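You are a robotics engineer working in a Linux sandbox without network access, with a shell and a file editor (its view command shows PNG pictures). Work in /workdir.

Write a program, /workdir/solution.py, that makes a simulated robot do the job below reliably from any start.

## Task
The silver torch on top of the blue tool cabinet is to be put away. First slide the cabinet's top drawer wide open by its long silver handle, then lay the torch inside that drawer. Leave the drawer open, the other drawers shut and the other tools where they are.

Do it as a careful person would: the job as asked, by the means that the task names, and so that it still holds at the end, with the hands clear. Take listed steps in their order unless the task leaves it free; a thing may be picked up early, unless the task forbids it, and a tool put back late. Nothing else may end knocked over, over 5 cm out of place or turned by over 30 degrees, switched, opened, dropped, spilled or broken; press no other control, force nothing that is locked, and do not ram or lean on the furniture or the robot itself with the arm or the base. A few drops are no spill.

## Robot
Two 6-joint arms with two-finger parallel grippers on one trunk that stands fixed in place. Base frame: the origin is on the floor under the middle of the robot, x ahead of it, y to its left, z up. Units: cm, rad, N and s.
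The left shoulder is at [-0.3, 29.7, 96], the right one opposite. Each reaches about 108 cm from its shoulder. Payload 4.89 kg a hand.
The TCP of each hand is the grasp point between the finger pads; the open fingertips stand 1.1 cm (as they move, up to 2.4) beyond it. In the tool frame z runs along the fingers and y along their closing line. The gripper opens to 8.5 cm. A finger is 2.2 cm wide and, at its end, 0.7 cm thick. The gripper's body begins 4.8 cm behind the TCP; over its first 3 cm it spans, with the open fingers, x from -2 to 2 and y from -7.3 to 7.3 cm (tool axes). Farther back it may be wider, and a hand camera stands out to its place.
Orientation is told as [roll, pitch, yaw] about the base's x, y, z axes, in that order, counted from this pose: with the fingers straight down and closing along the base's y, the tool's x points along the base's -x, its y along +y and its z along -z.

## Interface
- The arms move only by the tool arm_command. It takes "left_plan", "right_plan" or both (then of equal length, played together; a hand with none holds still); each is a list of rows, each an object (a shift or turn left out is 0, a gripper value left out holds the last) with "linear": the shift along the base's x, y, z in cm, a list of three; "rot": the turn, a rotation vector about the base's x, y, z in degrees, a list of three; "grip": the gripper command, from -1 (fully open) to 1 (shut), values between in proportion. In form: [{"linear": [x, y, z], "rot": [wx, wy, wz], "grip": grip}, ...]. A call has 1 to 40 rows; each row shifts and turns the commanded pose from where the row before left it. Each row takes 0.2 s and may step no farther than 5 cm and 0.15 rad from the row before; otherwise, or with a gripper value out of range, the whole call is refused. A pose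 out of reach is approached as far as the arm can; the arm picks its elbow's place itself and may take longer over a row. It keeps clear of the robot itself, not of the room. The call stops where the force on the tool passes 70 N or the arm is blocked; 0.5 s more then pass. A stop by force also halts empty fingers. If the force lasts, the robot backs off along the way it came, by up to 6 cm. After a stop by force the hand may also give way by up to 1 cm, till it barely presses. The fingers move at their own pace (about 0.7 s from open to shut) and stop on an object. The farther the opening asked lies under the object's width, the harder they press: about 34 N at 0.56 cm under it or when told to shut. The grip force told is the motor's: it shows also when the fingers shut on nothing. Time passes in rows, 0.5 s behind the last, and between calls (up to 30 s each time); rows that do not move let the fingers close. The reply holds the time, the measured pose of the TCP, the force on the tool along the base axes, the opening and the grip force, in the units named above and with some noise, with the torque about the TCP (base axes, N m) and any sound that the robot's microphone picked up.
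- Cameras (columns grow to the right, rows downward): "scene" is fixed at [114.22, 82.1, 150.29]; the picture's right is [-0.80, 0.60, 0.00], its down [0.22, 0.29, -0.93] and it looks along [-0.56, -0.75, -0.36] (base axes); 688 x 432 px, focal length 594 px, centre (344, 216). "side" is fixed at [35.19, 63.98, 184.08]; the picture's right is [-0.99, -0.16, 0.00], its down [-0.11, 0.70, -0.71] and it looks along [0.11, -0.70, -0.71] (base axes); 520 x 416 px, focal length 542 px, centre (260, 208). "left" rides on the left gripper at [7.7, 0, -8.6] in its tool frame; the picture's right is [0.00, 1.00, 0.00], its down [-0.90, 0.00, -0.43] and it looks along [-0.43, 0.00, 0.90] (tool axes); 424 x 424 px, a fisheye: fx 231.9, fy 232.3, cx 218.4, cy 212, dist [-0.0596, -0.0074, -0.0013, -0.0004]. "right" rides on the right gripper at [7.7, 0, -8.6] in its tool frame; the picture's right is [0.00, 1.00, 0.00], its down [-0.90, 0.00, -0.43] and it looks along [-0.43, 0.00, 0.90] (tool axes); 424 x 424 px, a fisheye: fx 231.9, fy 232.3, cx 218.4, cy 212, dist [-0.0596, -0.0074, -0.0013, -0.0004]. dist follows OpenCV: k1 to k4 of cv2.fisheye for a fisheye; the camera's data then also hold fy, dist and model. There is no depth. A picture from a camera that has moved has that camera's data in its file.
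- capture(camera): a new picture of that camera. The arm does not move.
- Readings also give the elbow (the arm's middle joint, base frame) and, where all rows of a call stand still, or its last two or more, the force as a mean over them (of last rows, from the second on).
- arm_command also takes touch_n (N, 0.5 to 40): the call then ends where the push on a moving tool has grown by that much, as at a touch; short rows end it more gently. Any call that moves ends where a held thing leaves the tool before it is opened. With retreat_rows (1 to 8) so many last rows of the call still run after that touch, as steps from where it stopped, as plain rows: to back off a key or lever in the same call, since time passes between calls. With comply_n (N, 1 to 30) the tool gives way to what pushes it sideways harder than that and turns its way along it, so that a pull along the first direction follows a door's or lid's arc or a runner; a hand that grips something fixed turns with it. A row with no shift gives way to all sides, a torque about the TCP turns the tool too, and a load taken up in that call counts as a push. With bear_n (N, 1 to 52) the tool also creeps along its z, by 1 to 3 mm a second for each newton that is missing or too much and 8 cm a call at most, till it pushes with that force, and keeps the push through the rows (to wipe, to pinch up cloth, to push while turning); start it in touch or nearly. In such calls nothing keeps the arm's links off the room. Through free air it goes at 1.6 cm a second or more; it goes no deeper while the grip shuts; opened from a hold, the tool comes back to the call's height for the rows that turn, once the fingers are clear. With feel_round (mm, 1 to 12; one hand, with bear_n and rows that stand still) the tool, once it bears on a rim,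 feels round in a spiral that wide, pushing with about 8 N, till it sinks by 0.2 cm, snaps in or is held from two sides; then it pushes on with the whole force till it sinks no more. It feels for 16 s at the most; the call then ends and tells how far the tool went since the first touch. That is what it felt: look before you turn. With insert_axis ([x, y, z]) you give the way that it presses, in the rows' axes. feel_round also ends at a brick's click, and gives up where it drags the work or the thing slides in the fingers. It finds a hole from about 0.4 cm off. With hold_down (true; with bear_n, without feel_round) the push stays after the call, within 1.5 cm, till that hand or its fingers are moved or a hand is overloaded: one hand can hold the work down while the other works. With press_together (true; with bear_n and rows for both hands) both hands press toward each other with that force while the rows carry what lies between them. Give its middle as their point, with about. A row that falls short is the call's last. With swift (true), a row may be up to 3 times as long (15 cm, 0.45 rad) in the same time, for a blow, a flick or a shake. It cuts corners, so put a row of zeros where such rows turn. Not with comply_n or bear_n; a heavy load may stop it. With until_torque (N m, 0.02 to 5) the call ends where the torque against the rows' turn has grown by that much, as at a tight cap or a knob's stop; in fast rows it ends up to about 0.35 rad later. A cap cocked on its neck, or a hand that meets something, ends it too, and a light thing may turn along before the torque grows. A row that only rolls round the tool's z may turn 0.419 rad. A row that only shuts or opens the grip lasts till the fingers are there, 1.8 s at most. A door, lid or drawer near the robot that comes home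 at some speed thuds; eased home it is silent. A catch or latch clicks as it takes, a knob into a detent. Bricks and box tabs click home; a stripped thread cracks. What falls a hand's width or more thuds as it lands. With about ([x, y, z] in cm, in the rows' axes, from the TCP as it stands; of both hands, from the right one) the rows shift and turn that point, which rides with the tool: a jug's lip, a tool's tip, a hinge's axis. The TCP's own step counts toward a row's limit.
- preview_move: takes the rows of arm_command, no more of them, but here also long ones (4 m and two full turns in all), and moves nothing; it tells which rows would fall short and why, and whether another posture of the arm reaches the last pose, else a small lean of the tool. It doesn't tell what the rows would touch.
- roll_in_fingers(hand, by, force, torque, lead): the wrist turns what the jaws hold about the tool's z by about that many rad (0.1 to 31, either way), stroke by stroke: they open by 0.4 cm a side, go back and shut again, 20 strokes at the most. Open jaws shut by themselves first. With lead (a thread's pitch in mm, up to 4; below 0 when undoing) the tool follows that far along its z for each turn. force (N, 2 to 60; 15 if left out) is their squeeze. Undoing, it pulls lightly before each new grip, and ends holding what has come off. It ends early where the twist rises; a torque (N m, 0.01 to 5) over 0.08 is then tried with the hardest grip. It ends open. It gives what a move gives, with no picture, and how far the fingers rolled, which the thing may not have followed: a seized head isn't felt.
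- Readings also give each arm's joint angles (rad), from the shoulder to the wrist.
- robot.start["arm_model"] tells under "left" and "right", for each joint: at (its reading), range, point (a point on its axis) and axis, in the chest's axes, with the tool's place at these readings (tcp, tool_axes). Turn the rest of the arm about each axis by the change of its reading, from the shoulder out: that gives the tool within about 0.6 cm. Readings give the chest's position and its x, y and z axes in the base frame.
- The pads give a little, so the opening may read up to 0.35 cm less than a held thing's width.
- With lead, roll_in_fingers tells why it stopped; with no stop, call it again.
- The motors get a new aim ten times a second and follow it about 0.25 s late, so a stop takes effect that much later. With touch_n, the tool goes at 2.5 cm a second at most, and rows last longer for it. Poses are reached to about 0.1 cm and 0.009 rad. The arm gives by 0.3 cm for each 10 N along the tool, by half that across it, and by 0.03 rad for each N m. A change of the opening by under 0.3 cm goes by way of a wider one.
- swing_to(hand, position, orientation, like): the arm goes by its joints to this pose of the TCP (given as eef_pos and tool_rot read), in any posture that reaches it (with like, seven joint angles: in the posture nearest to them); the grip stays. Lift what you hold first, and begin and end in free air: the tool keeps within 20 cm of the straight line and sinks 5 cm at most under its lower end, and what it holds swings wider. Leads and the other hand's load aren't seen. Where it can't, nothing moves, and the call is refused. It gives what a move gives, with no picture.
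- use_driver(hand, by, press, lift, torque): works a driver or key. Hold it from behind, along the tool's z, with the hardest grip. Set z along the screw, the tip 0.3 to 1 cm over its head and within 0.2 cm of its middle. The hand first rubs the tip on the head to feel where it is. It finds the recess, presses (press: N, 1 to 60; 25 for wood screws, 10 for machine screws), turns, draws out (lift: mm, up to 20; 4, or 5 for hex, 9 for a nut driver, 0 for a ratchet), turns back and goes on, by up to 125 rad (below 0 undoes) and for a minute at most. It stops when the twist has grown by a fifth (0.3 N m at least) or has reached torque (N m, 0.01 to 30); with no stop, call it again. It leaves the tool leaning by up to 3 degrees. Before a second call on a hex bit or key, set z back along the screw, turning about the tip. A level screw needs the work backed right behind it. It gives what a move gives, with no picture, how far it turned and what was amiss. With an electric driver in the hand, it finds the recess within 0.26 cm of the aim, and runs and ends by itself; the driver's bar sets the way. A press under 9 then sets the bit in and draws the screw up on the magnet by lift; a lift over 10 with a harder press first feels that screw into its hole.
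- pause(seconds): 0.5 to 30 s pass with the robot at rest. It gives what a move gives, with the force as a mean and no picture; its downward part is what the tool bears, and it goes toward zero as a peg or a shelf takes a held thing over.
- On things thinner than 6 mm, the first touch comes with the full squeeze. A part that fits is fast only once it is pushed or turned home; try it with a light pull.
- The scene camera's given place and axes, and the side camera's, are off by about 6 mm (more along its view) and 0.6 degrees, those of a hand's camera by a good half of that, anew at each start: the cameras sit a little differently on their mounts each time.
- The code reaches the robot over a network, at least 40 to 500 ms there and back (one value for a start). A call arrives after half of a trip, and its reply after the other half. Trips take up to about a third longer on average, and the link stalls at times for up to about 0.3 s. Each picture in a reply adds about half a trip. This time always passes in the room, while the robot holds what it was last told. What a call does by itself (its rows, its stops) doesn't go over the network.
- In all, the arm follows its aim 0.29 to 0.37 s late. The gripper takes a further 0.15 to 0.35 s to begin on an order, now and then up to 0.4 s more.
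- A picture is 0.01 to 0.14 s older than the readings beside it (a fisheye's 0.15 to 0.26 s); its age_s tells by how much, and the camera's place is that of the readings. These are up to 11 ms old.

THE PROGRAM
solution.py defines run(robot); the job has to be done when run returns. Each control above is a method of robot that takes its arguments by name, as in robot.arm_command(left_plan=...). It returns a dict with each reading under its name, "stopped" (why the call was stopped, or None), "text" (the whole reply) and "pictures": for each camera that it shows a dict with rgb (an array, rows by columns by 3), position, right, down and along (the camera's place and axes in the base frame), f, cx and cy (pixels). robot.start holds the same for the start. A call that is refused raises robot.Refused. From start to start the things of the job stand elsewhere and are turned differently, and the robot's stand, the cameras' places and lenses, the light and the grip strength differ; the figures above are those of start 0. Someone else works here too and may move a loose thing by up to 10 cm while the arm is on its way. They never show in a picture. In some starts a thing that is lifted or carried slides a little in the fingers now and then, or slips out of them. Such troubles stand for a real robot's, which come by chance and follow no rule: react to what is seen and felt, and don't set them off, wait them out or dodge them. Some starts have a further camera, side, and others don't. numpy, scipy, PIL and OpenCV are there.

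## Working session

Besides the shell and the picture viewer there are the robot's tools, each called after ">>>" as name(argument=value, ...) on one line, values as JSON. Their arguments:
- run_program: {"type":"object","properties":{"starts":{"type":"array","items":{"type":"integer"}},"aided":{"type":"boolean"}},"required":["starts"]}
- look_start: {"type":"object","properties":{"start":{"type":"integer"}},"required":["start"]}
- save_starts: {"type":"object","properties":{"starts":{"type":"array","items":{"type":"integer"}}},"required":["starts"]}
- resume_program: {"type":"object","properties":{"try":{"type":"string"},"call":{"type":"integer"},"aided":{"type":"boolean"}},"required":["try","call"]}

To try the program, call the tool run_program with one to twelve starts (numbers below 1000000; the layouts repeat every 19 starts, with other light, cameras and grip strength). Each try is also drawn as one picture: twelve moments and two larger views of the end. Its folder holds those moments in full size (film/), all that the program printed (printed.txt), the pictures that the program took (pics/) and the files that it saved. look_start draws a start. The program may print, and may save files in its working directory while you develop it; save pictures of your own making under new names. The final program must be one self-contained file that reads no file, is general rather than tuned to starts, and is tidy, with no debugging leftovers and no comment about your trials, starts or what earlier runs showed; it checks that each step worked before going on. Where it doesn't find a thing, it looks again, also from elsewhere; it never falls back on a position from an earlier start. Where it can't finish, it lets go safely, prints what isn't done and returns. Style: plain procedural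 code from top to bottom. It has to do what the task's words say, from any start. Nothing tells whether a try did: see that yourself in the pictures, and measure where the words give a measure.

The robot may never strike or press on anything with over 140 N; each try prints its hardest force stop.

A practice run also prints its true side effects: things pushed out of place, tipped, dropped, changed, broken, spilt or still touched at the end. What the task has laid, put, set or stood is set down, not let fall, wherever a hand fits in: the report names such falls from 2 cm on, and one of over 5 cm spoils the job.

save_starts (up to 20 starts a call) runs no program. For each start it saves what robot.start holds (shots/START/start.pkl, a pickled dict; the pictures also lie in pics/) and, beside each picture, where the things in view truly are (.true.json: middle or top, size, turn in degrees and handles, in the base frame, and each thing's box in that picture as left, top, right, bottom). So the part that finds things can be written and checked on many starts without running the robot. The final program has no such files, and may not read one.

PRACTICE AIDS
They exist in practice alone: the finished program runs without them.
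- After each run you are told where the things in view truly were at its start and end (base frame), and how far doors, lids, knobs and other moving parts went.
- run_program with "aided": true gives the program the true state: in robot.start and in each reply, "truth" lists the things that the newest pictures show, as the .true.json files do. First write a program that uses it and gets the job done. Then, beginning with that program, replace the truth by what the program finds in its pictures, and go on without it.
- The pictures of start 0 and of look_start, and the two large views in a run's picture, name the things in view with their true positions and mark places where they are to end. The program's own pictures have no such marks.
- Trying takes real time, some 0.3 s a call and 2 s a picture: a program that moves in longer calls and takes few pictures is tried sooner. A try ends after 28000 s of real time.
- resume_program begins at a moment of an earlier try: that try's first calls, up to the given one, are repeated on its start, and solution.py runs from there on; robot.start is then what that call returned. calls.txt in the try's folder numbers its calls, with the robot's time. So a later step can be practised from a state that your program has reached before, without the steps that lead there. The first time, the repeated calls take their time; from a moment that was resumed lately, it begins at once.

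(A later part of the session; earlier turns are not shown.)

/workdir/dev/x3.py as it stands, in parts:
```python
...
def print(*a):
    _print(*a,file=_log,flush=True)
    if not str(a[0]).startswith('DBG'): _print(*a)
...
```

>>> run_program(starts=[100,101,102,103,104,105,106,107,108,109,110,111])

```text
start 100: the program ran to its end; ended at 206 s after 104 calls; force stops 0; side effects: none; picture: runs/011_start100/film.png
truly, at the start (base frame, cm): top tool cabinet drawer middle [89.2, -11.4, 87.2], slid to 0.0 (shut 0.0, open 37.5); torch middle [78.1, -33.5, 98.2], turned -144.0 degrees
truly, at the end (base frame, cm): top tool cabinet drawer middle [62.7, 15.1, 87.2], slid to 37.49 (shut 0.0, open 37.5); torch middle [66.8, 10.2, 87.2], turned -103.0 degrees; top tool cabinet drawer inside top [69.0, 8.8, 85.2], turned -135.0 degrees
truly, parts that move: top tool cabinet drawer slides from 0 (shut) to 375 (open) mm: 0 at the start, 0 to 375 on the way, 374.9 at the end; second tool cabinet drawer slides from 0 (shut) to 375 (open) mm: 0 at the start, 0 to 0 on the way, 0 at the end; third tool cabinet drawer slides from 0 (shut) to 375 (open) mm: 0 at the start, 0 to 0 on the way, 0 at the end; fourth tool cabinet drawer slides from 0 (shut) to 375 (open) mm: 0 at the start, 0 to 0 on the way, 0 at the end
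Done: the torch lies in the open top drawer.

start 101: the program ran to its end; ended at 297 s after 128 calls; force stops 0; side effects: none; picture: runs/011_start101/film.png
truly, at the start (base frame, cm): top tool cabinet drawer middle [82.1, -18.4, 87.2], slid to 0.0 (shut 0.0, open 37.5); torch middle [78.1, -36.0, 98.2], turned -45.0 degrees
truly, at the end (base frame, cm): top tool cabinet drawer middle [55.6, 8.1, 87.2], slid to 37.49 (shut 0.0, open 37.5); torch middle [59.0, 2.3, 87.4], turned -45.0 degrees; top tool cabinet drawer inside top [61.9, 1.7, 85.2], turned -135.0 degrees
truly, parts that move: top tool cabinet drawer slides from 0 (shut) to 375 (open) mm: 0 at the start, 0 to 375 on the way, 374.9 at the end; second tool cabinet drawer slides from 0 (shut) to 375 (open) mm: 0 at the start, 0 to 0 on the way, 0 at the end; third tool cabinet drawer slides from 0 (shut) to 375 (open) mm: 0 at the start, 0 to 0 on the way, 0 at the end; fourth tool cabinet drawer slides from 0 (shut) to 375 (open) mm: 0 at the start, 0 to 0 on the way, 0 at the end
Done: the torch lies in the open top drawer.

start 102: the program ran to its end; ended at 222 s after 96 calls; force stops 0; side effects: none; picture: runs/011_start102/film.png
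truly, at the start (base frame, cm): top tool cabinet drawer middle [89.2, -18.4, 87.2], slid to 0.0 (shut 0.0, open 37.5); torch middle [78.2, -35.6, 98.2], turned -135.0 degrees
truly, at the end (base frame, cm): top tool cabinet drawer middle [62.7, 8.1, 87.2], slid to 37.5 (shut 0.0, open 37.5); torch middle [66.9, 3.0, 87.3], turned -148.0 degrees; top tool cabinet drawer inside top [69.0, 1.7, 85.2], turned -135.0 degrees
truly, parts that move: top tool cabinet drawer slides from 0 (shut) to 375 (open) mm: 0 at the start, 0 to 375 on the way, 375 at the end; second tool cabinet drawer slides from 0 (shut) to 375 (open) mm: 0 at the start, 0 to 0 on the way, 0 at the end; third tool cabinet drawer slides from 0 (shut) to 375 (open) mm: 0 at the start, 0 to 0 on the way, 0 at the end; fourth tool cabinet drawer slides from 0 (shut) to 375 (open) mm: 0 at the start, 0 to 0 on the way, 0 at the end
Done: the torch lies in the open top drawer.

start 103: the program ran to its end; ended at 172 s after 77 calls; force stops 0; side effects: none; picture: runs/011_start103/film.png
truly, at the start (base frame, cm): top tool cabinet drawer middle [85.7, -14.9, 87.2], slid to 0.0 (shut 0.0, open 37.5); torch middle [81.9, -38.9, 98.2], turned -46.0 degrees; penetrating oil can middle [29.1, -63.3, 145.3], turned -121.0 degrees
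truly, at the end (base frame, cm): top tool cabinet drawer middle [59.1, 11.6, 87.2], slid to 37.5 (shut 0.0, open 37.5); torch middle [63.3, 7.7, 87.4], turned -46.0 degrees; top tool cabinet drawer inside top [65.5, 5.3, 85.2], turned -135.0 degrees; hex key set middle [88.7, -14.5, 97.4], turned 35.0 degrees
truly, parts that move: top tool cabinet drawer slides from 0 (shut) to 375 (open) mm: 0 at the start, 0 to 375 on the way, 375 at the end; second tool cabinet drawer slides from 0 (shut) to 375 (open) mm: 0 at the start, 0 to 0 on the way, 0 at the end; third tool cabinet drawer slides from 0 (shut) to 375 (open) mm: 0 at the start, 0 to 0 on the way, 0 at the end; fourth tool cabinet drawer slides from 0 (shut) to 375 (open) mm: 0 at the start, 0 to 0 on the way, 0 at the end
Done: the torch lies in the open top drawer.

start 104: the program ran to its end; ended at 173 s after 77 calls; force stops 0; side effects: none; picture: runs/011_start104/film.png
truly, at the start (base frame, cm): top tool cabinet drawer middle [85.6, -14.9, 87.2], slid to 0.0 (shut 0.0, open 37.5); torch middle [72.8, -33.0, 98.2], turned -178.0 degrees
truly, at the end (base frame, cm): top tool cabinet drawer middle [59.1, 11.6, 87.2], slid to 37.5 (shut 0.0, open 37.5); torch middle [63.9, 6.7, 87.4], turned -179.0 degrees; top tool cabinet drawer inside top [65.5, 5.2, 85.2], turned -135.0 degrees
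truly, parts that move: top tool cabinet drawer slides from 0 (shut) to 375 (open) mm: 0 at the start, 0 to 375 on the way, 375 at the end; second tool cabinet drawer slides from 0 (shut) to 375 (open) mm: 0 at the start, 0 to 0 on the way, 0 at the end; third tool cabinet drawer slides from 0 (shut) to 375 (open) mm: 0 at the start, 0 to 0 on the way, 0 at the end; fourth tool cabinet drawer slides from 0 (shut) to 375 (open) mm: 0 at the start, 0 to 0 on the way, 0 at the end
Done: the torch lies in the open top drawer.

start 105: the program ran to its end; ended at 230 s after 110 calls; force stops 0; side effects: none; picture: runs/011_start105/film.png
truly, at the start (base frame, cm): top tool cabinet drawer middle [71.1, 55.0, 87.2], slid to 0.0 (shut 0.0, open 37.5); torch middle [89.2, 28.0, 98.2], turned -4.0 degrees
truly, at the end (base frame, cm): top tool cabinet drawer middle [33.6, 55.0, 87.2], slid to 37.5 (shut 0.0, open 37.5); torch middle [40.1, 40.2, 87.4], turned 64.0 degrees; top tool cabinet drawer inside top [42.6, 55.0, 85.2], turned -90.0 degrees
truly, parts that move: top tool cabinet drawer slides from 0 (shut) to 375 (open) mm: 0 at the start, 0 to 375 on the way, 375 at the end; second tool cabinet drawer slides from 0 (shut) to 375 (open) mm: 0 at the start, 0 to 0 on the way, 0 at the end; third tool cabinet drawer slides from 0 (shut) to 375 (open) mm: 0 at the start, 0 to 0 on the way, 0 at the end; fourth tool cabinet drawer slides from 0 (shut) to 375 (open) mm: 0 at the start, 0 to 0 on the way, 0 at the end
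Done: the torch lies in the open top drawer.

start 106: the program ran to its end; ended at 173 s after 81 calls; force stops 0; side effects: none; picture: runs/011_start106/film.png
truly, at the start (base frame, cm): top tool cabinet drawer middle [78.6, -14.9, 87.2], slid to 0.0 (shut 0.0, open 37.5); torch middle [80.4, -45.0, 98.2], turned -114.0 degrees
truly, at the end (base frame, cm): top tool cabinet drawer middle [52.1, 11.6, 87.2], slid to 37.5 (shut 0.0, open 37.5); torch middle [57.3, 7.6, 87.4], turned -84.0 degrees; top tool cabinet drawer inside top [58.4, 5.3, 85.2], turned -135.0 degrees
truly, parts that move: top tool cabinet drawer slides from 0 (shut) to 375 (open) mm: 0 at the start, 0 to 375 on the way, 375 at the end; second tool cabinet drawer slides from 0 (shut) to 375 (open) mm: 0 at the start, 0 to 0 on the way, 0 at the end; third tool cabinet drawer slides from 0 (shut) to 375 (open) mm: 0 at the start, 0 to 0 on the way, 0 at the end; fourth tool cabinet drawer slides from 0 (shut) to 375 (open) mm: 0 at the start, 0 to 0 on the way, 0 at the end
Done: the torch lies in the open top drawer.

start 107: the program ran to its end; ended at 178 s after 69 calls; force stops 0; side effects: none; picture: runs/011_start107/film.png
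truly, at the start (base frame, cm): top tool cabinet drawer middle [55.0, -71.1, 87.2], slid to 0.0 (shut 0.0, open 37.5); torch middle [33.8, -72.8, 98.2], turned -140.0 degrees
truly, at the end (base frame, cm): top tool cabinet drawer middle [55.0, -33.6, 87.2], slid to 37.5 (shut 0.0, open 37.5); torch middle [55.8, -40.1, 87.4], turned -141.0 degrees; top tool cabinet drawer inside top [55.0, -42.6, 85.2], turned 180.0 degrees
truly, parts that move: top tool cabinet drawer slides from 0 (shut) to 375 (open) mm: 0 at the start, 0 to 375 on the way, 375 at the end; second tool cabinet drawer slides from 0 (shut) to 375 (open) mm: 0 at the start, 0 to 0 on the way, 0 at the end; third tool cabinet drawer slides from 0 (shut) to 375 (open) mm: 0 at the start, 0 to 0 on the way, 0 at the end; fourth tool cabinet drawer slides from 0 (shut) to 375 (open) mm: 0 at the start, 0 to 0 on the way, 0 at the end
Done: the torch lies in the open top drawer.

start 108: the program ran to its end; ended at 180 s after 78 calls; force stops 0; side effects: none; picture: runs/011_start108/film.png
truly, at the start (base frame, cm): top tool cabinet drawer middle [85.6, -14.9, 87.2], slid to 0.0 (shut 0.0, open 37.5); torch middle [82.7, -36.6, 98.2], turned 155.0 degrees; hex key set middle [82.4, -14.5, 97.4], turned 35.0 degrees
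truly, at the end (base frame, cm): top tool cabinet drawer middle [59.1, 11.6, 87.2], slid to 37.5 (shut 0.0, open 37.5); torch middle [64.1, 6.0, 87.4], turned 155.0 degrees; top tool cabinet drawer inside top [65.5, 5.2, 85.2], turned -135.0 degrees
truly, parts that move: top tool cabinet drawer slides from 0 (shut) to 375 (open) mm: 0 at the start, 0 to 375 on the way, 375 at the end; second tool cabinet drawer slides from 0 (shut) to 375 (open) mm: 0 at the start, 0 to 0 on the way, 0 at the end; third tool cabinet drawer slides from 0 (shut) to 375 (open) mm: 0 at the start, 0 to 0 on the way, 0 at the end; fourth tool cabinet drawer slides from 0 (shut) to 375 (open) mm: 0 at the start, 0 to 0 on the way, 0 at the end
Done: the torch lies in the open top drawer.

start 109: the program ran to its end; ended at 193 s after 81 calls; force stops 0; side effects: none; picture: runs/011_start109/film.png
truly, at the start (base frame, cm): top tool cabinet drawer middle [76.1, 55.0, 87.2], slid to 0.0 (shut 0.0, open 37.5); torch middle [81.5, 32.1, 98.2], turned -139.0 degrees
truly, at the end (base frame, cm): top tool cabinet drawer middle [38.6, 55.0, 87.2], slid to 37.5 (shut 0.0, open 37.5); torch middle [45.7, 47.0, 87.4], turned -141.0 degrees; top tool cabinet drawer inside top [47.6, 55.0, 85.2], turned -90.0 degrees
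truly, parts that move: top tool cabinet drawer slides from 0 (shut) to 375 (open) mm: 0 at the start, 0 to 375 on the way, 375 at the end; second tool cabinet drawer slides from 0 (shut) to 375 (open) mm: 0 at the start, 0 to 0 on the way, 0 at the end; third tool cabinet drawer slides from 0 (shut) to 375 (open) mm: 0 at the start, 0 to 0 on the way, 0 at the end; fourth tool cabinet drawer slides from 0 (shut) to 375 (open) mm: 0 at the start, 0 to 0 on the way, 0 at the end
Done: the torch lies in the open top drawer.

start 110: the program ran to its end; ended at 238 s after 117 calls; force stops 0; side effects: none; picture: runs/011_start110/film.png
truly, at the start (base frame, cm): top tool cabinet drawer middle [78.6, -14.9, 87.2], slid to 0.0 (shut 0.0, open 37.5); torch middle [74.5, -48.1, 98.2], turned 99.0 degrees; hex key set middle [84.6, -23.8, 97.4], turned 35.0 degrees
truly, at the end (base frame, cm): top tool cabinet drawer middle [52.1, 11.6, 87.2], slid to 37.49 (shut 0.0, open 37.5); torch middle [56.4, 6.5, 86.9], turned 118.0 degrees; top tool cabinet drawer inside top [58.4, 5.2, 85.2], turned -135.0 degrees
truly, parts that move: top tool cabinet drawer slides from 0 (shut) to 375 (open) mm: 0 at the start, 0 to 375 on the way, 374.9 at the end; second tool cabinet drawer slides from 0 (shut) to 375 (open) mm: 0 at the start, 0 to 0 on the way, 0 at the end; third tool cabinet drawer slides from 0 (shut) to 375 (open) mm: 0 at the start, 0 to 0 on the way, 0 at the end; fourth tool cabinet drawer slides from 0 (shut) to 375 (open) mm: 0 at the start, 0 to 0 on the way, 0 at the end
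Done: the torch lies in the open top drawer.

start 111: the program ran to its end; ended at 171 s after 73 calls; force stops 0; side effects: none; picture: runs/011_start111/film.png
truly, at the start (base frame, cm): top tool cabinet drawer middle [85.6, -14.9, 87.2], slid to 0.0 (shut 0.0, open 37.5); torch middle [83.7, -40.6, 98.2], turned 64.0 degrees; hex key set middle [78.8, -24.5, 97.4], turned 35.0 degrees
truly, at the end (base frame, cm): top tool cabinet drawer middle [59.1, 11.6, 87.2], slid to 37.5 (shut 0.0, open 37.5); torch middle [63.7, 7.2, 87.4], turned 93.0 degrees; top tool cabinet drawer inside top [65.5, 5.2, 85.2], turned -135.0 degrees
truly, parts that move: top tool cabinet drawer slides from 0 (shut) to 375 (open) mm: 0 at the start, 0 to 375 on the way, 375 at the end; second tool cabinet drawer slides from 0 (shut) to 375 (open) mm: 0 at the start, 0 to 0 on the way, 0 at the end; third tool cabinet drawer slides from 0 (shut) to 375 (open) mm: 0 at the start, 0 to 0 on the way, 0 at the end; fourth tool cabinet drawer slides from 0 (shut) to 375 (open) mm: 0 at the start, 0 to 0 on the way, 0 at the end
Done: the torch lies in the open top drawer.
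```

```bash
cd /workdir/runs; for s in 100 101 102 105 110; do echo "=== $s"; grep -v "joints allow" 011_start$s/dbg.txt | grep -vE "DBG (travel|coarse|fine|pull )" | awk '/DBG fit /{ if (n++<3) print; next} {n=0; print}' | cut -c1-200; done
```

```text
=== 100
DBG view 1 right t 13.4 []
DBG view 2 right t 26.8 []
DBG felt 0.018905392816225497 False
DBG pulled 1.8150110717956232 None [2.3, -2.4, 1.0] 2.4 29.1
DBG pulled 18.827432856755102 None [7.3, 0.5, -0.5] 2.4 28.1
DBG pulled 35.0267789971675 None [10.4, 3.4, -0.2] 2.4 28.8
DBG pulled 37.543848422578364 stopped in row 13 (l [2.5, 0.4, 0.9] 2.4 29.1
DBG left handle None
DBG view 3 right t 97.7 []
DBG seen 37.25 37.5
DBG view 4 right t 102.8 []
DBG fit [-23.93, 23.03, 1.42, 96.0, -0.98, 1.0]
DBG fit [-24.05, 23.32, 4.64, 96.0, -0.84, 0.93]
DBG plan 9.9 {'tilt': 0.0, 'roll': 0.24, 'skew': 0.0, 'side': 1, 'station': -2.6, 'width': 6, 'short': 1.45, 'hand': 'right', 'goal': [14.6, 0.0, 1.94, 85.2]}
DBG view 5 right t 127.4 []
DBG fit [-23.64, 23.35, 1.41, 96.0, -0.99, 1.0]
DBG fit [-23.71, 24.18, 4.68, 96.0, -0.7, 0.56]
DBG fit [-23.53, 24.12, 4.46, 96.0, -0.66, 0.5]
DBG down [-0.11  0.01 -0.04] None [0.5, 0.1, 0.4]
DBG shut 2.83 28.5 [0.9, 0.2, 0.3]
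DBG carried True None 0.0 [0.3, -0.1, -1.0]
DBG set [ 0.09  0.05 16.26] None [0.3, -0.1, -1.0] 0.0
DBG view 6 right t 154.8 []
DBG fit [13.82, -1.58, 2.08, 85.2, -0.97, 1.0]
DBG fit [13.78, -1.37, 5.3, 85.2, -0.81, 0.78]
DBG plan 6.3 {'tilt': 0.0, 'roll': 0.0, 'skew': 0.0, 'side': 1, 'station': -2.6, 'width': 6, 'short': 0.92, 'hand': 'left', 'goal': [14.6, 0.0, 2.08, 85.2]}
DBG view 7 left t 173.2 []
DBG fit [13.61, -1.93, 2.05, 85.2, -0.93, 1.0]
DBG fit [12.99, -1.39, 5.15, 85.2, -0.68, 0.59]
DBG fit [13.34, -1.25, 5.3, 85.2, -0.73, 0.69]
DBG down [ 0.   -0.04 -0.01] None [0.1, -0.1, 0.0]
DBG shut 2.96 28.6 [-0.3, 0.3, 0.2]
DBG carried True None 2.96 [-0.8, -0.6, -1.7]
DBG set [0.1  0.03 0.03] stopped in row 12 (left hand): the force on the tool changed by as much as was asked; the commanded pose now lies on the row's line, as far along as the tool got [0.7, 0.3, 0.
DBG view 8 left t 200.2 []
DBG fit [14.52, 0.0, 2.08, 85.2, -0.97, 1.0]
DBG fit [14.41, 0.23, 5.29, 85.2, -0.81, 0.81]
DBG fit [14.18, 0.11, 5.22, 85.2, -0.76, 0.62]
DBG view 9 left t 206.1 []
DBG seen 37.0 37.5
Done: the torch lies in the open top drawer.
=== 101
DBG view 1 right t 12.8 []
DBG view 2 right t 28.8 []
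DBG felt 0.521093230479214 False
DBG pulled 2.29549319952666 None [3.4, -4.7, -6.1] 2.35 41.6
DBG pulled 18.83199494058855 None [9.0, 1.7, -4.3] 2.35 41.7
DBG pulled 34.915763659157726 None [8.2, 1.1, -2.6] 2.35 41.4
DBG pulled 38.104395736634125 stopped in row 15 (l [-0.9, 1.0, -0.3] 2.35 41.4
DBG left handle None
DBG view 3 right t 117.0 []
DBG seen 37.5 37.5
DBG view 4 right t 125.3 []
DBG fit [-25.35, 14.14, 3.11, 96.0, -0.94, 1.0]
DBG fit [-25.52, 14.02, 0.09, 96.0, -0.78, 0.81]
DBG plan 6.3 {'tilt': 0.0, 'roll': 0.0, 'skew': 0.0, 'side': 1, 'station': -2.6, 'width': 6, 'short': 0.92, 'hand': 'right', 'goal': [14.6, 0.0, 3.11, 85.2]}
DBG view 5 right t 142.3 []
DBG fit [-25.83, 14.1, 3.12, 96.0, -0.97, 1.0]
DBG fit [-26.71, 14.04, 0.08, 96.0, -0.74, 0.63]
DBG fit [-25.83, 14.1, 3.12, 96.0, -0.97, 1.0]
DBG down [-0.03  0.06  0.02] None [-0.5, 0.3, -0.4]
DBG shut 2.97 41.6 [-0.1, 0.5, 0.7]
DBG carried True None 2.97 [0.0, -0.6, -2.4]
DBG set [-0.01  0.08  1.64] stopped in row 6 (right hand): the force on the tool changed by as much as was asked; the commanded pose now lies on the row's line, as far along as the tool got [-1.3, 0.0
DBG view 6 right t 185.0 []
DBG fit [14.68, -0.02, 3.13, 85.2, -0.85, 0.99]
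DBG fit [14.46, -0.06, 0.1, 85.2, -0.73, 0.67]
DBG fit [14.55, -0.12, 6.12, 85.2, -0.7, 0.77]
DBG plan 6.3 {'tilt': 0.0, 'roll': 0.0, 'skew': 0.0, 'side': 1, 'station': -2.6, 'width': 6, 'short': 0.92, 'hand': 'left', 'goal': [14.6, 0.0, 3.13, 85.2]}
DBG view 7 left t 208.7 []
DBG fit [15.27, 0.05, 3.1, 85.2, -0.85, 0.94]
DBG fit [14.67, 0.12, 0.08, 85.2, -0.72, 0.63]
DBG fit [14.78, 0.01, 6.14, 85.2, -0.75, 0.78]
DBG down [-0.14 -0.09  0.06] None [0.0, -0.3, -0.6]
DBG shut 3.01 41.9 [-0.9, 1.1, 2.1]
DBG carried True None 3.01 [0.3, 0.4, -2.0]
DBG set [-0.02  0.01  1.61] stopped in row 6 (left hand): the force on the tool changed by as much as was asked; the commanded pose now lies on the row's line, as far along as the tool got [0.3, -0.6,
DBG view 8 left t 242.0 []
DBG fit [15.28, 0.17, 3.13, 85.2, -0.87, 1.0]
DBG fit [14.98, 0.15, 0.11, 85.2, -0.74, 0.67]
DBG fit [15.13, 0.06, 6.15, 85.2, -0.69, 0.66]
DBG plan 6.3 {'tilt': 0.0, 'roll': 0.0, 'skew': 0.0, 'side': 1, 'station': -2.6, 'width': 6, 'short': 0.92, 'hand': 'left', 'goal': [14.6, 0.0, 3.13, 85.2]}
DBG view 9 left t 253.5 []
DBG fit [15.08, 0.14, 3.12, 85.2, -0.85, 0.88]
DBG fit [14.54, 0.17, 0.09, 85.2, -0.74, 0.64]
DBG fit [15.09, 0.13, 3.12, 85.2, -0.85, 0.88]
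DBG down [ 0.02  0.01 -0.01] None [0.2, 0.1, 0.1]
DBG shut 2.94 41.7 [-0.6, -0.3, 1.2]
DBG carried True None 2.94 [-0.1, 0.2, -2.0]
DBG set [ 0.06 -0.01  0.28] stopped in row 10 (left hand): the force on the tool changed by as much as was asked; the commanded pose now lies on the row's line, as far along as the tool got [-0.4, -0.
DBG view 10 left t 286.1 []
DBG fit [14.94, 0.08, 3.15, 85.2, -0.85, 1.0]
DBG fit [14.68, 0.04, 0.11, 85.2, -0.74, 0.68]
DBG fit [14.71, -0.31, 6.3, 85.2, -0.69, 0.66]
DBG view 11 left t 296.3 []
DBG seen 37.0 37.5
Done: the torch lies in the open top drawer.
=== 102
DBG view 1 right t 13.7 []
DBG view 2 right t 31.2 []
DBG felt 0.04838933893819286 False
DBG pulled 1.8515073255105976 None [3.0, -4.4, -4.5] 2.37 21.9
DBG pulled 18.955636921211795 None [1.7, -4.6, -6.4] 2.37 21.4
DBG pulled 34.88601077878503 None [-1.9, -7.7, -4.9] 2.37 21.6
DBG pulled 37.57315939735237 stopped in row 14 (l [-0.3, -1.5, -0.4] 2.37 22.0
DBG left handle None
DBG view 3 right t 103.0 []
DBG seen 37.5 37.5
DBG view 4 right t 109.9 []
DBG fit [-20.67, 19.84, 1.59, 96.0, -0.98, 1.0]
DBG fit [-20.46, 20.02, 4.73, 96.0, -0.79, 0.9]
DBG plan 6.3 {'tilt': 0.0, 'roll': 0.0, 'skew': 0.0, 'side': 1, 'station': -2.6, 'width': 6, 'short': 0.92, 'hand': 'right', 'goal': [14.6, 0.0, 1.59, 85.2]}
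DBG view 5 right t 133.0 []
DBG fit [-21.27, 20.11, 1.57, 96.0, -0.99, 1.0]
DBG fit [-21.26, 20.11, 1.57, 96.0, -0.99, 1.0]
DBG fit [-21.22, 20.17, 4.79, 96.0, -0.69, 0.59]
DBG down [-0.17 -0.02 -0.07] None [0.6, 0.5, 0.2]
DBG shut 0.0 16.8 [-0.1, 0.1, 0.8]
DBG view 6 right t 154.7 []
DBG fit [-13.25, 15.97, 1.38, 96.0, -0.98, 1.0]
DBG fit [-13.11, 16.19, 4.58, 96.0, -0.8, 0.92]
DBG fit [-13.26, 15.96, 1.38, 96.0, -0.98, 1.0]
DBG plan 7.3 {'tilt': 0.0, 'roll': 0.0, 'skew': 0.0, 'side': -1, 'station': -2.6, 'width': 5, 'short': 0.92, 'hand': 'right', 'goal': [14.6, 0.0, 1.38, 85.2]}
DBG view 7 right t 171.1 []
DBG fit [-12.66, 14.96, 1.4, 96.0, -0.99, 1.0]
DBG fit [-12.43, 15.45, 4.57, 96.0, -0.76, 0.73]
DBG fit [-12.67, 14.98, 1.39, 96.0, -0.99, 1.0]
DBG down [-0.   -0.09 -0.09] None [0.0, -0.9, -0.3]
DBG shut 3.0 21.6 [1.2, -0.3, 1.2]
DBG carried True None 3.0 [-0.1, 0.2, -1.9]
DBG set [-0.02  0.12 -0.07] stopped in row 13 (right hand): the force on the tool changed by as much as was asked; the commanded pose now lies on the row's line, as far along as the tool got [-0.6, 0.
DBG view 8 right t 214.2 []
DBG fit [15.01, 0.65, 1.4, 85.2, -0.93, 1.0]
DBG fit [15.22, 1.01, 4.59, 85.2, -0.77, 0.74]
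DBG fit [15.01, 0.65, 1.4, 85.2, -0.93, 1.0]
DBG view 9 right t 221.1 []
DBG seen 37.5 37.5
Done: the torch lies in the open top drawer.
=== 105
DBG view 1 left t 11.1 []
DBG view 2 left t 20.2 []
DBG felt -0.17647415763206364 False
DBG pulled 1.4934089903093457 None [5.0, 1.9, 0.9] 2.36 32.9
DBG pulled 18.793024405741647 None [3.8, -5.1, 0.3] 2.36 32.6
DBG pulled 34.91259830355842 None [4.0, -7.7, -0.3] 2.36 32.9
DBG pulled 37.37253327803914 stopped in row 13 (r [0.5, -1.3, -0.3] 2.36 32.4
DBG left handle None
DBG view 3 right t 106.2 []
DBG seen 37.5 37.37253327803914
DBG view 4 left t 121.4 []
DBG fit [-34.53, 26.9, 3.11, 96.0, -0.97, 1.0]
DBG fit [-35.07, 26.69, 0.02, 96.0, -0.76, 0.75]
DBG plan 9.0 {'tilt': -0.26, 'roll': 0.0, 'skew': 0.0, 'side': 1, 'station': -2.6, 'width': 6, 'short': 1.16, 'hand': 'left', 'goal': [14.54, 15.0, 4.15, 85.2]}
DBG view 5 left t 134.9 []
DBG fit [-34.77, 27.09, 3.07, 96.0, -0.97, 1.0]
DBG fit [-36.02, 27.02, 0.05, 96.0, -0.68, 0.64]
DBG fit [-38.1, 27.26, 3.09, 96.0, -0.67, 0.62]
DBG down [-0.03  0.04 -0.05] None [-0.2, 0.2, 0.7]
DBG shut 0.01 24.5 [0.4, 0.3, 0.0]
DBG view 6 left t 160.2 []
DBG fit [-35.1, 19.14, 3.19, 96.0, -0.98, 1.0]
DBG fit [-35.24, 19.25, -0.01, 96.0, -0.78, 0.77]
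DBG plan 10.3 {'tilt': -0.26, 'roll': 0.0, 'skew': 0.0, 'side': 1, 'station': -2.6, 'width': 5, 'short': 1.16, 'hand': 'left', 'goal': [14.54, 15.0, 4.23, 85.2]}
DBG view 7 left t 180.1 []
DBG fit [-35.13, 19.51, 3.19, 96.0, -0.98, 1.0]
DBG fit [-36.29, 19.57, -0.06, 96.0, -0.7, 0.67]
DBG fit [-35.8, 19.51, 0.09, 96.0, -0.66, 0.71]
DBG down [-0.03  0.13  0.05] None [-1.0, 0.7, 0.2]
DBG shut 2.99 32.9 [0.1, 0.0, -0.5]
DBG carried True None 2.99 [0.0, -0.6, -2.4]
DBG set [ 0.04 -0.06  0.09] stopped in row 11 (left hand): the force on the tool changed by as much as was asked; the commanded pose now lies on the row's line, as far along as the tool got [0.5, -0.3
DBG view 8 left t 223.8 []
DBG fit [14.36, 14.95, 4.21, 85.2, -0.97, 1.0]
DBG fit [14.46, 14.72, 1.03, 85.2, -0.78, 0.79]
DBG fit [14.34, 14.96, 4.21, 85.2, -0.97, 1.0]
DBG view 9 left t 229.5 []
DBG seen 37.25 37.37253327803914
Done: the torch lies in the open top drawer.
=== 110
DBG view 1 right t 14.8 []
DBG view 2 right t 23.6 []
DBG felt 0.1781716547373562 False
DBG pulled 1.945849935896735 None [1.2, -6.0, -4.0] 2.37 42.7
DBG pulled 18.895149700858347 None [0.4, -5.5, -9.4] 2.37 42.6
DBG pulled 35.00297553769626 None [0.7, -5.0, -6.4] 2.37 42.9
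DBG pulled 35.03125969193127 stopped in row 1 (le [-2.4, -0.2, 0.5] 2.37 42.6
DBG pulled 37.68287881183122 stopped in row 14 (l [-2.5, 1.8, 0.4] 2.37 43.5
DBG left handle None
DBG view 3 right t 103.5 []
DBG seen 36.75 37.5
DBG view 4 right t 114.9 []
DBG fit [-36.81, 25.71, 5.66, 96.0, -0.94, 1.0]
DBG fit [-36.41, 25.24, 2.45, 96.0, -0.73, 0.75]
DBG fit [14.9, 29.87, 0.02, 85.2, -0.65, 0.65]
DBG plan 9.6 {'tilt': 0.79, 'roll': 0.0, 'skew': 0.0, 'side': 1, 'station': -2.6, 'width': 6, 'short': 1.43, 'hand': 'right', 'goal': [14.6, 0.0, 6.71, 85.2]}
DBG view 5 right t 128.0 []
DBG fit [-36.75, 25.8, 5.66, 96.0, -0.98, 1.0]
DBG fit [-37.05, 25.99, 2.41, 96.0, -0.64, 0.4]
DBG fit [-37.11, 25.91, 2.64, 96.0, -0.66, 0.52]
DBG down [0.08 0.03 0.08] None [-0.3, -0.6, 0.3]
DBG shut 2.99 43.0 [-0.7, 0.1, 0.1]
DBG carried False stopped in row 11 (right hand): the held thing left the tool; the commanded pose is now the measured one 0.0 [0.5, -1.3, -0.7]
DBG set [ 11.77 -38.87  15.95] stopped in row 11 (right hand): the held thing left the tool; the commanded pose is now the measured one [0.5, -1.3, -0.7] 0.0
DBG view 6 right t 153.9 []
DBG fit [-27.97, 25.9, 6.05, 96.0, -0.94, 1.0]
DBG fit [-27.53, 25.65, 2.85, 96.0, -0.76, 0.84]
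DBG plan 8.5 {'tilt': 0.52, 'roll': 0.0, 'skew': 0.0, 'side': 1, 'station': -2.6, 'width': 6, 'short': 1.33, 'hand': 'right', 'goal': [14.6, 0.0, 6.05, 85.2]}
DBG view 7 right t 164.0 []
DBG fit [-28.09, 26.02, 6.05, 96.0, -0.98, 1.0]
DBG fit [-27.69, 25.82, 2.8, 96.0, -0.74, 0.7]
DBG fit [-28.1, 26.03, 6.05, 96.0, -0.98, 1.0]
DBG down [-0.12 -0.04  0.04] None [-0.2, -0.4, -0.5]
DBG shut 2.99 42.7 [0.6, -0.8, -0.5]
DBG carried False stopped in row 6 (right hand): the held thing left the tool; the commanded pose is now the measured one 0.0 [-0.5, -0.5, 0.5]
DBG set [ 12.01 -48.48  16.34] stopped in row 6 (right hand): the held thing left the tool; the commanded pose is now the measured one [-0.5, -0.5, 0.5] 0.0
DBG view 8 right t 187.2 []
DBG fit [-28.44, 25.83, 6.04, 96.0, -0.95, 1.0]
DBG fit [-27.85, 25.87, 2.96, 96.0, -0.75, 0.78]
DBG plan 8.5 {'tilt': 0.52, 'roll': 0.0, 'skew': 0.0, 'side': 1, 'station': -2.6, 'width': 6, 'short': 1.33, 'hand': 'right', 'goal': [14.6, 0.0, 6.04, 85.2]}
DBG view 9 right t 195.4 []
DBG fit [-28.48, 25.92, 6.05, 96.0, -0.98, 1.0]
DBG fit [-28.02, 25.73, 2.81, 96.0, -0.73, 0.67]
DBG fit [-28.47, 25.91, 6.05, 96.0, -0.98, 1.0]
DBG down [-0.12 -0.14 -0.01] None [-0.6, -1.1, 0.0]
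DBG shut 3.01 42.8 [1.0, -0.7, 0.4]
DBG carried True None 2.96 [0.6, -0.5, -2.6]
DBG set [0.04 0.21 0.42] stopped in row 10 (right hand): the force on the tool changed by as much as was asked; the commanded pose now lies on the row's line, as far along as the tool got [-0.2, 0.4, 
DBG view 10 right t 231.7 []
DBG fit [14.44, -0.4, 6.03, 85.2, -0.84, 0.99]
DBG fit [14.74, -0.54, 2.82, 85.2, -0.77, 0.9]
DBG fit [14.46, -0.4, 6.03, 85.2, -0.84, 0.99]
DBG view 11 right t 237.4 []
DBG seen 37.25 37.5
Done: the torch lies in the open top drawer.
```

View /workdir/runs/011_start101/film.png

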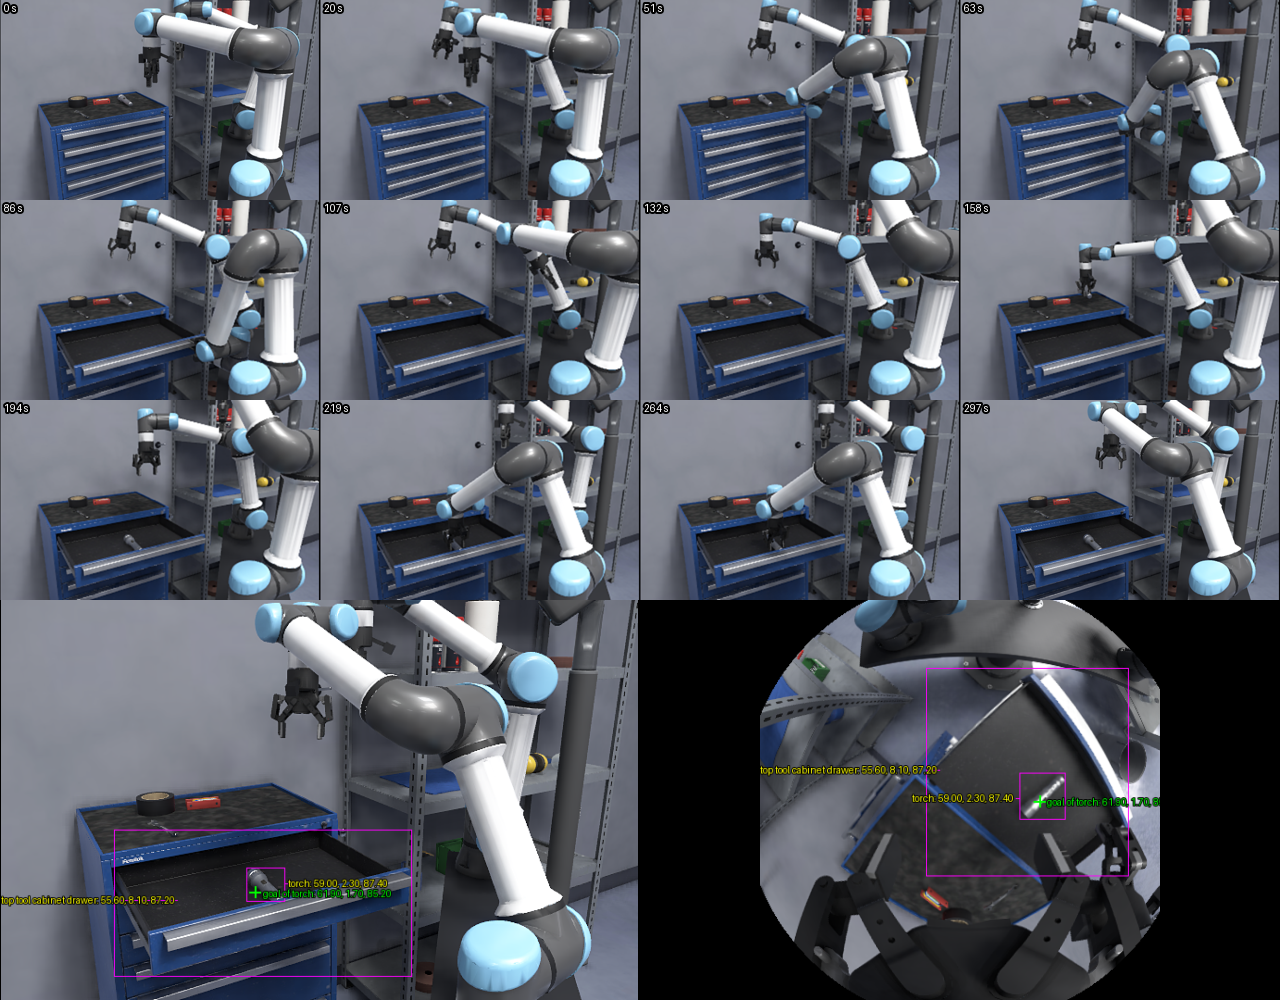

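```bash
cd /workdir/runs/011_start101; sed -n 62,128p calls.txt | cut -c1-260; ls film pics; grep -v "joints allow" dbg.txt | grep -c note
```

```text
62 152.6 s arm_command
63 155.0 s arm_command
64 157.4 s arm_command
65 163.0 s arm_command
66 170.0 s arm_command
67 171.8 s arm_command
68 173.8 s arm_command
69 175.6 s arm_command
70 178.8 s arm_command
71 180.4 s swing_to
72 181.8 s swing_to
73 183.6 s arm_command
74 185.0 s pause
75 185.3 s capture
76 194.1 s swing_to
77 195.7 s swing_to
78 197.4 s swing_to
79 199.3 s swing_to
80 200.7 s swing_to
81 202.2 s swing_to
82 203.8 s swing_to
83 205.3 s swing_to
84 207.3 s arm_command
85 208.7 s pause
86 209.1 s capture
87 213.2 s arm_command
88 214.8 s arm_command
89 219.0 s arm_command
90 220.8 s arm_command
91 223.0 s arm_command
92 224.2 s arm_command
93 226.8 s arm_command
94 228.4 s arm_command
95 230.5 s arm_command
96 232.3 s arm_command
97 235.5 s arm_command
98 237.5 s swing_to
99 239.1 s swing_to
100 240.7 s arm_command
101 242.0 s pause
102 242.4 s capture
103 249.3 s swing_to
104 251.0 s swing_to
105 252.2 s arm_command
106 253.5 s pause
107 253.9 s capture
108 258.1 s arm_command
109 259.7 s arm_command
110 263.9 s arm_command
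111 265.7 s arm_command
112 267.9 s arm_command
113 269.1 s arm_command
114 271.7 s arm_command
115 274.6 s arm_command
116 276.2 s arm_command
117 279.4 s arm_command
118 281.3 s swing_to
119 282.9 s swing_to
120 284.8 s arm_command
121 286.1 s pause
122 286.5 s capture
123 290.8 s swing_to
124 292.1 s swing_to
125 293.5 s swing_to
126 295.0 s swing_to
127 296.3 s pause
128 296.7 s capture
film:
00_0s.png
01_20s.png
02_51s.png
03_63s.png
04_86s.png
05_107s.png
06_132s.png
07_158s.png
08_194s.png
09_219s.png
10_264s.png
11_297s.png

pics:
000_left.json
000_left.png
000_right.json
000_right.png
000_scene.json
000_scene.png
000_side.json
000_side.png
006_right.json
006_right.png
017_right.json
017_right.png
062_right.json
062_right.png
067_right.json
067_right.png
077_right.json
077_right.png
097_right.json
097_right.png
110_left.json
110_left.png
128_left.json
128_left.png
134_left.json
134_left.png
151_left.json
151_left.png
158_left.json
158_left.png
0
```

```bash
cd /workdir; cat > solution.py <<'EOF'
import numpy as np
def show(tag,r):
    print(tag,r['time_s'],r['right_eef_pos'],r['right_ft_force'],r['right_moment'],r['right_opening'],r['right_finger_force'],str(r['stopped'])[:90])
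def run(robot):
    show('start',dict(robot.start,stopped=None))
    show('pause',robot.pause(seconds=1))
    robot.capture(camera='right'); robot.capture(camera='scene'); robot.capture(camera='side')
    show('down',robot.arm_command(right_plan=[{'linear':[0,0,-0.5]}]*20))
    show('pause',robot.pause(seconds=1))
    robot.capture(camera='right'); robot.capture(camera='scene'); robot.capture(camera='side')
    for k in range(22):
        r=robot.arm_command(right_plan=[{'linear':[0,0,-0.3]},{},{},{}]);show(k,r)
        if r['right_ft_force'][2]>22: break
    robot.capture(camera='right'); robot.capture(camera='scene'); robot.capture(camera='side')
EOF
```

```text
(no output)
```

>>> resume_program(try="011_start101", call=65)

```text
start 101: the program ran to its end; ended at 206 s after 31 calls; force stops 0; side effects: torch is still touched; picture: runs/012_start101/film.png
truly, at the start (base frame, cm): top tool cabinet drawer middle [82.1, -18.4, 87.2], slid to 0.0 (shut 0.0, open 37.5); torch middle [78.1, -36.0, 98.2], turned -45.0 degrees
truly, at the end (base frame, cm): top tool cabinet drawer middle [55.6, 8.1, 87.2], slid to 37.49 (shut 0.0, open 37.5); torch middle [58.8, 2.2, 87.4], turned -47.0 degrees; top tool cabinet drawer inside top [61.9, 1.7, 85.2], turned -135.0 degrees; second tool cabinet drawer middle [82.1, -18.4, 77.9], slid to 0.0 (shut 0.0, open 37.5); third tool cabinet drawer middle [82.1, -18.4, 68.5], slid to 0.0 (shut 0.0, open 37.5); spanner middle [94.1, -9.2, 96.4], turned -35.0 degrees
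truly, parts that move: top tool cabinet drawer slides from 0 (shut) to 375 (open) mm: 0 at the start, 0 to 375 on the way, 374.9 at the end; second tool cabinet drawer slides from 0 (shut) to 375 (open) mm: 0 at the start, 0 to 0 on the way, 0 at the end; third tool cabinet drawer slides from 0 (shut) to 375 (open) mm: 0 at the start, 0 to 0 on the way, 0 at the end; fourth tool cabinet drawer slides from 0 (shut) to 375 (open) mm: 0 at the start, 0 to 0 on the way, 0 at the end
start 158.2 [57.07, 3.81, 104.12] [1.1, 0.4, -3.1] [0.02, 0.05, 0.02] 2.96 42.2 None
pause 160.1 [57.09, 3.8, 104.08] [-0.1, -0.4, -1.8] [0.05, 0.08, 0.01] 2.96 42.0 None
down 166.8 [57.14, 3.87, 94.1] [0.9, -0.4, -1.8] [0.05, 0.04, -0.03] 2.96 41.8 None
pause 168.6 [57.15, 3.87, 94.11] [-0.2, 1.0, -1.6] [0.04, 0.07, -0.01] 2.96 41.9 None
0 172.1 [57.13, 3.89, 93.78] [0.0, 0.5, -2.0] [0.07, 0.04, 0.0] 2.96 41.8 None
1 173.8 [57.15, 3.88, 93.45] [-0.3, -0.4, -1.8] [0.06, 0.05, -0.02] 2.96 41.6 None
2 175.7 [57.07, 3.86, 93.24] [0.5, 0.3, -1.9] [0.05, 0.07, 0.0] 2.96 41.7 None
3 177.5 [57.17, 3.89, 92.88] [0.4, 0.7, -2.5] [0.09, 0.03, 0.01] 2.96 41.9 None
4 179.3 [57.17, 3.78, 92.58] [-0.2, 0.1, -2.8] [0.09, 0.08, 0.04] 2.96 41.7 None
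5 181.1 [57.03, 3.84, 92.27] [-0.2, 0.4, -1.2] [0.09, 0.07, 0.01] 2.96 41.8 None
6 182.8 [57.05, 3.75, 91.98] [1.1, 0.4, -2.4] [0.07, 0.07, -0.02] 2.96 42.0 None
7 184.7 [57.13, 3.79, 91.68] [-0.2, -0.3, -1.6] [0.07, 0.06, -0.03] 2.96 41.9 None
8 186.4 [57.15, 3.8, 91.4] [0.3, 0.3, -2.8] [0.11, 0.05, -0.01] 2.96 41.9 None
9 188.2 [57.13, 3.79, 91.06] [0.5, -1.0, -1.6] [0.04, 0.08, -0.04] 2.96 42.2 None
10 190.0 [57.12, 3.8, 90.82] [1.0, -0.2, -1.9] [0.04, 0.04, 0.02] 2.96 41.6 None
11 191.8 [57.14, 3.82, 90.55] [0.1, 0.2, -2.0] [0.06, 0.06, 0.0] 2.96 41.5 None
12 193.6 [57.14, 3.81, 90.17] [0.2, -0.4, -2.1] [0.05, 0.05, 0.01] 2.96 42.2 None
13 195.4 [57.14, 3.81, 89.9] [0.1, -0.5, -1.3] [0.06, 0.07, 0.03] 2.96 41.9 None
14 197.2 [57.17, 3.81, 89.64] [0.1, -0.4, 1.1] [0.0, -0.02, 0.0] 2.68 42.3 None
15 199.0 [57.16, 3.8, 89.64] [0.6, 0.6, 6.1] [0.0, 0.03, -0.01] 2.68 41.7 None
16 200.8 [57.16, 3.82, 89.64] [-2.5, -0.9, 15.4] [-0.08, 0.1, -0.07] 2.68 42.2 None
17 202.6 [57.17, 3.83, 89.64] [-3.9, -3.1, 21.9] [-0.17, 0.18, -0.05] 2.68 42.1 None
18 204.4 [57.18, 3.83, 89.63] [-5.6, -0.5, 25.5] [-0.13, 0.19, -0.09] 2.68 41.8 None
```

```bash
cd /workdir/runs/012_start101; ls pics | grep png; python3 - <<'EOF'
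from PIL import Image
import glob
fs=sorted(glob.glob('pics/*_right.png'))[-3:];ss=sorted(glob.glob('pics/*_side.png'))[-3:]
im=Image.new('RGB',(424*3,848))
for k,f in enumerate(fs): im.paste(Image.open(f),(424*k,0))
for k,f in enumerate(ss): im.paste(Image.open(f).resize((424,339)),(424*k,424))
im.save('/workdir/dev/z.png');print(fs,ss)
EOF
```

```text
088_right.png
089_scene.png
090_side.png
093_right.png
094_scene.png
095_side.png
118_right.png
119_scene.png
120_side.png
['pics/088_right.png', 'pics/093_right.png', 'pics/118_right.png'] ['pics/090_side.png', 'pics/095_side.png', 'pics/120_side.png']
```

View /workdir/dev/z.png

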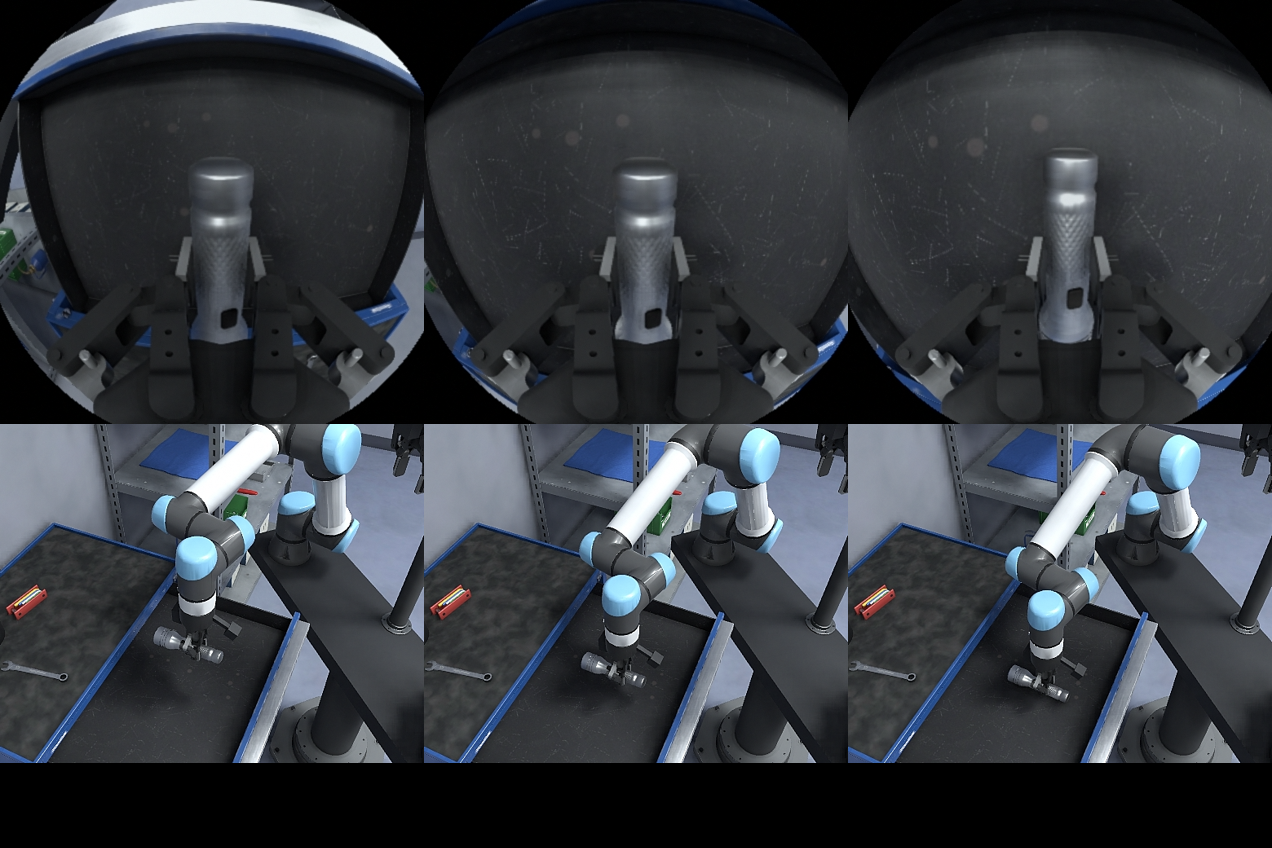

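```bash
cd /workdir; grep "DBG set" runs/011_start101/dbg.txt | awk '{print $3,$4,$5,$(NF-3),$(NF-2),$(NF-1),$NF}'; cat > solution.py <<'EOF'
import numpy as np
def show(robot,tag,r):
    t=[(t['centre'],t['tilt'],t.get('foot_top_z'),t['handles']) for t in robot.capture(camera='side')['truth'] if t['name']=='torch']
    print(tag,r['time_s'],r['right_eef_pos'],r['right_ft_force'],r['right_moment'],r['right_opening'],str(r['stopped'])[:30],t)
def run(robot):
    show(robot,'start',dict(robot.start,stopped=None))
    show(robot,'down',robot.arm_command(right_plan=[{'linear':[0,0,-0.5]}]*26))
    for k in range(12):
        r=robot.arm_command(right_plan=[{'linear':[0,0,-0.3]},{},{},{}]);show(robot,k,r)
        if r['right_ft_force'][2]>8: break
EOF
```

```text
[-0.01 0.08 1.64] [-1.3, 0.0, 1.0] 2.8
[-0.02 0.01 1.61] [0.3, -0.6, 0.4] 2.78
[ 0.06 -0.01 [-0.4, -0.9, -1.3] 2.94
```

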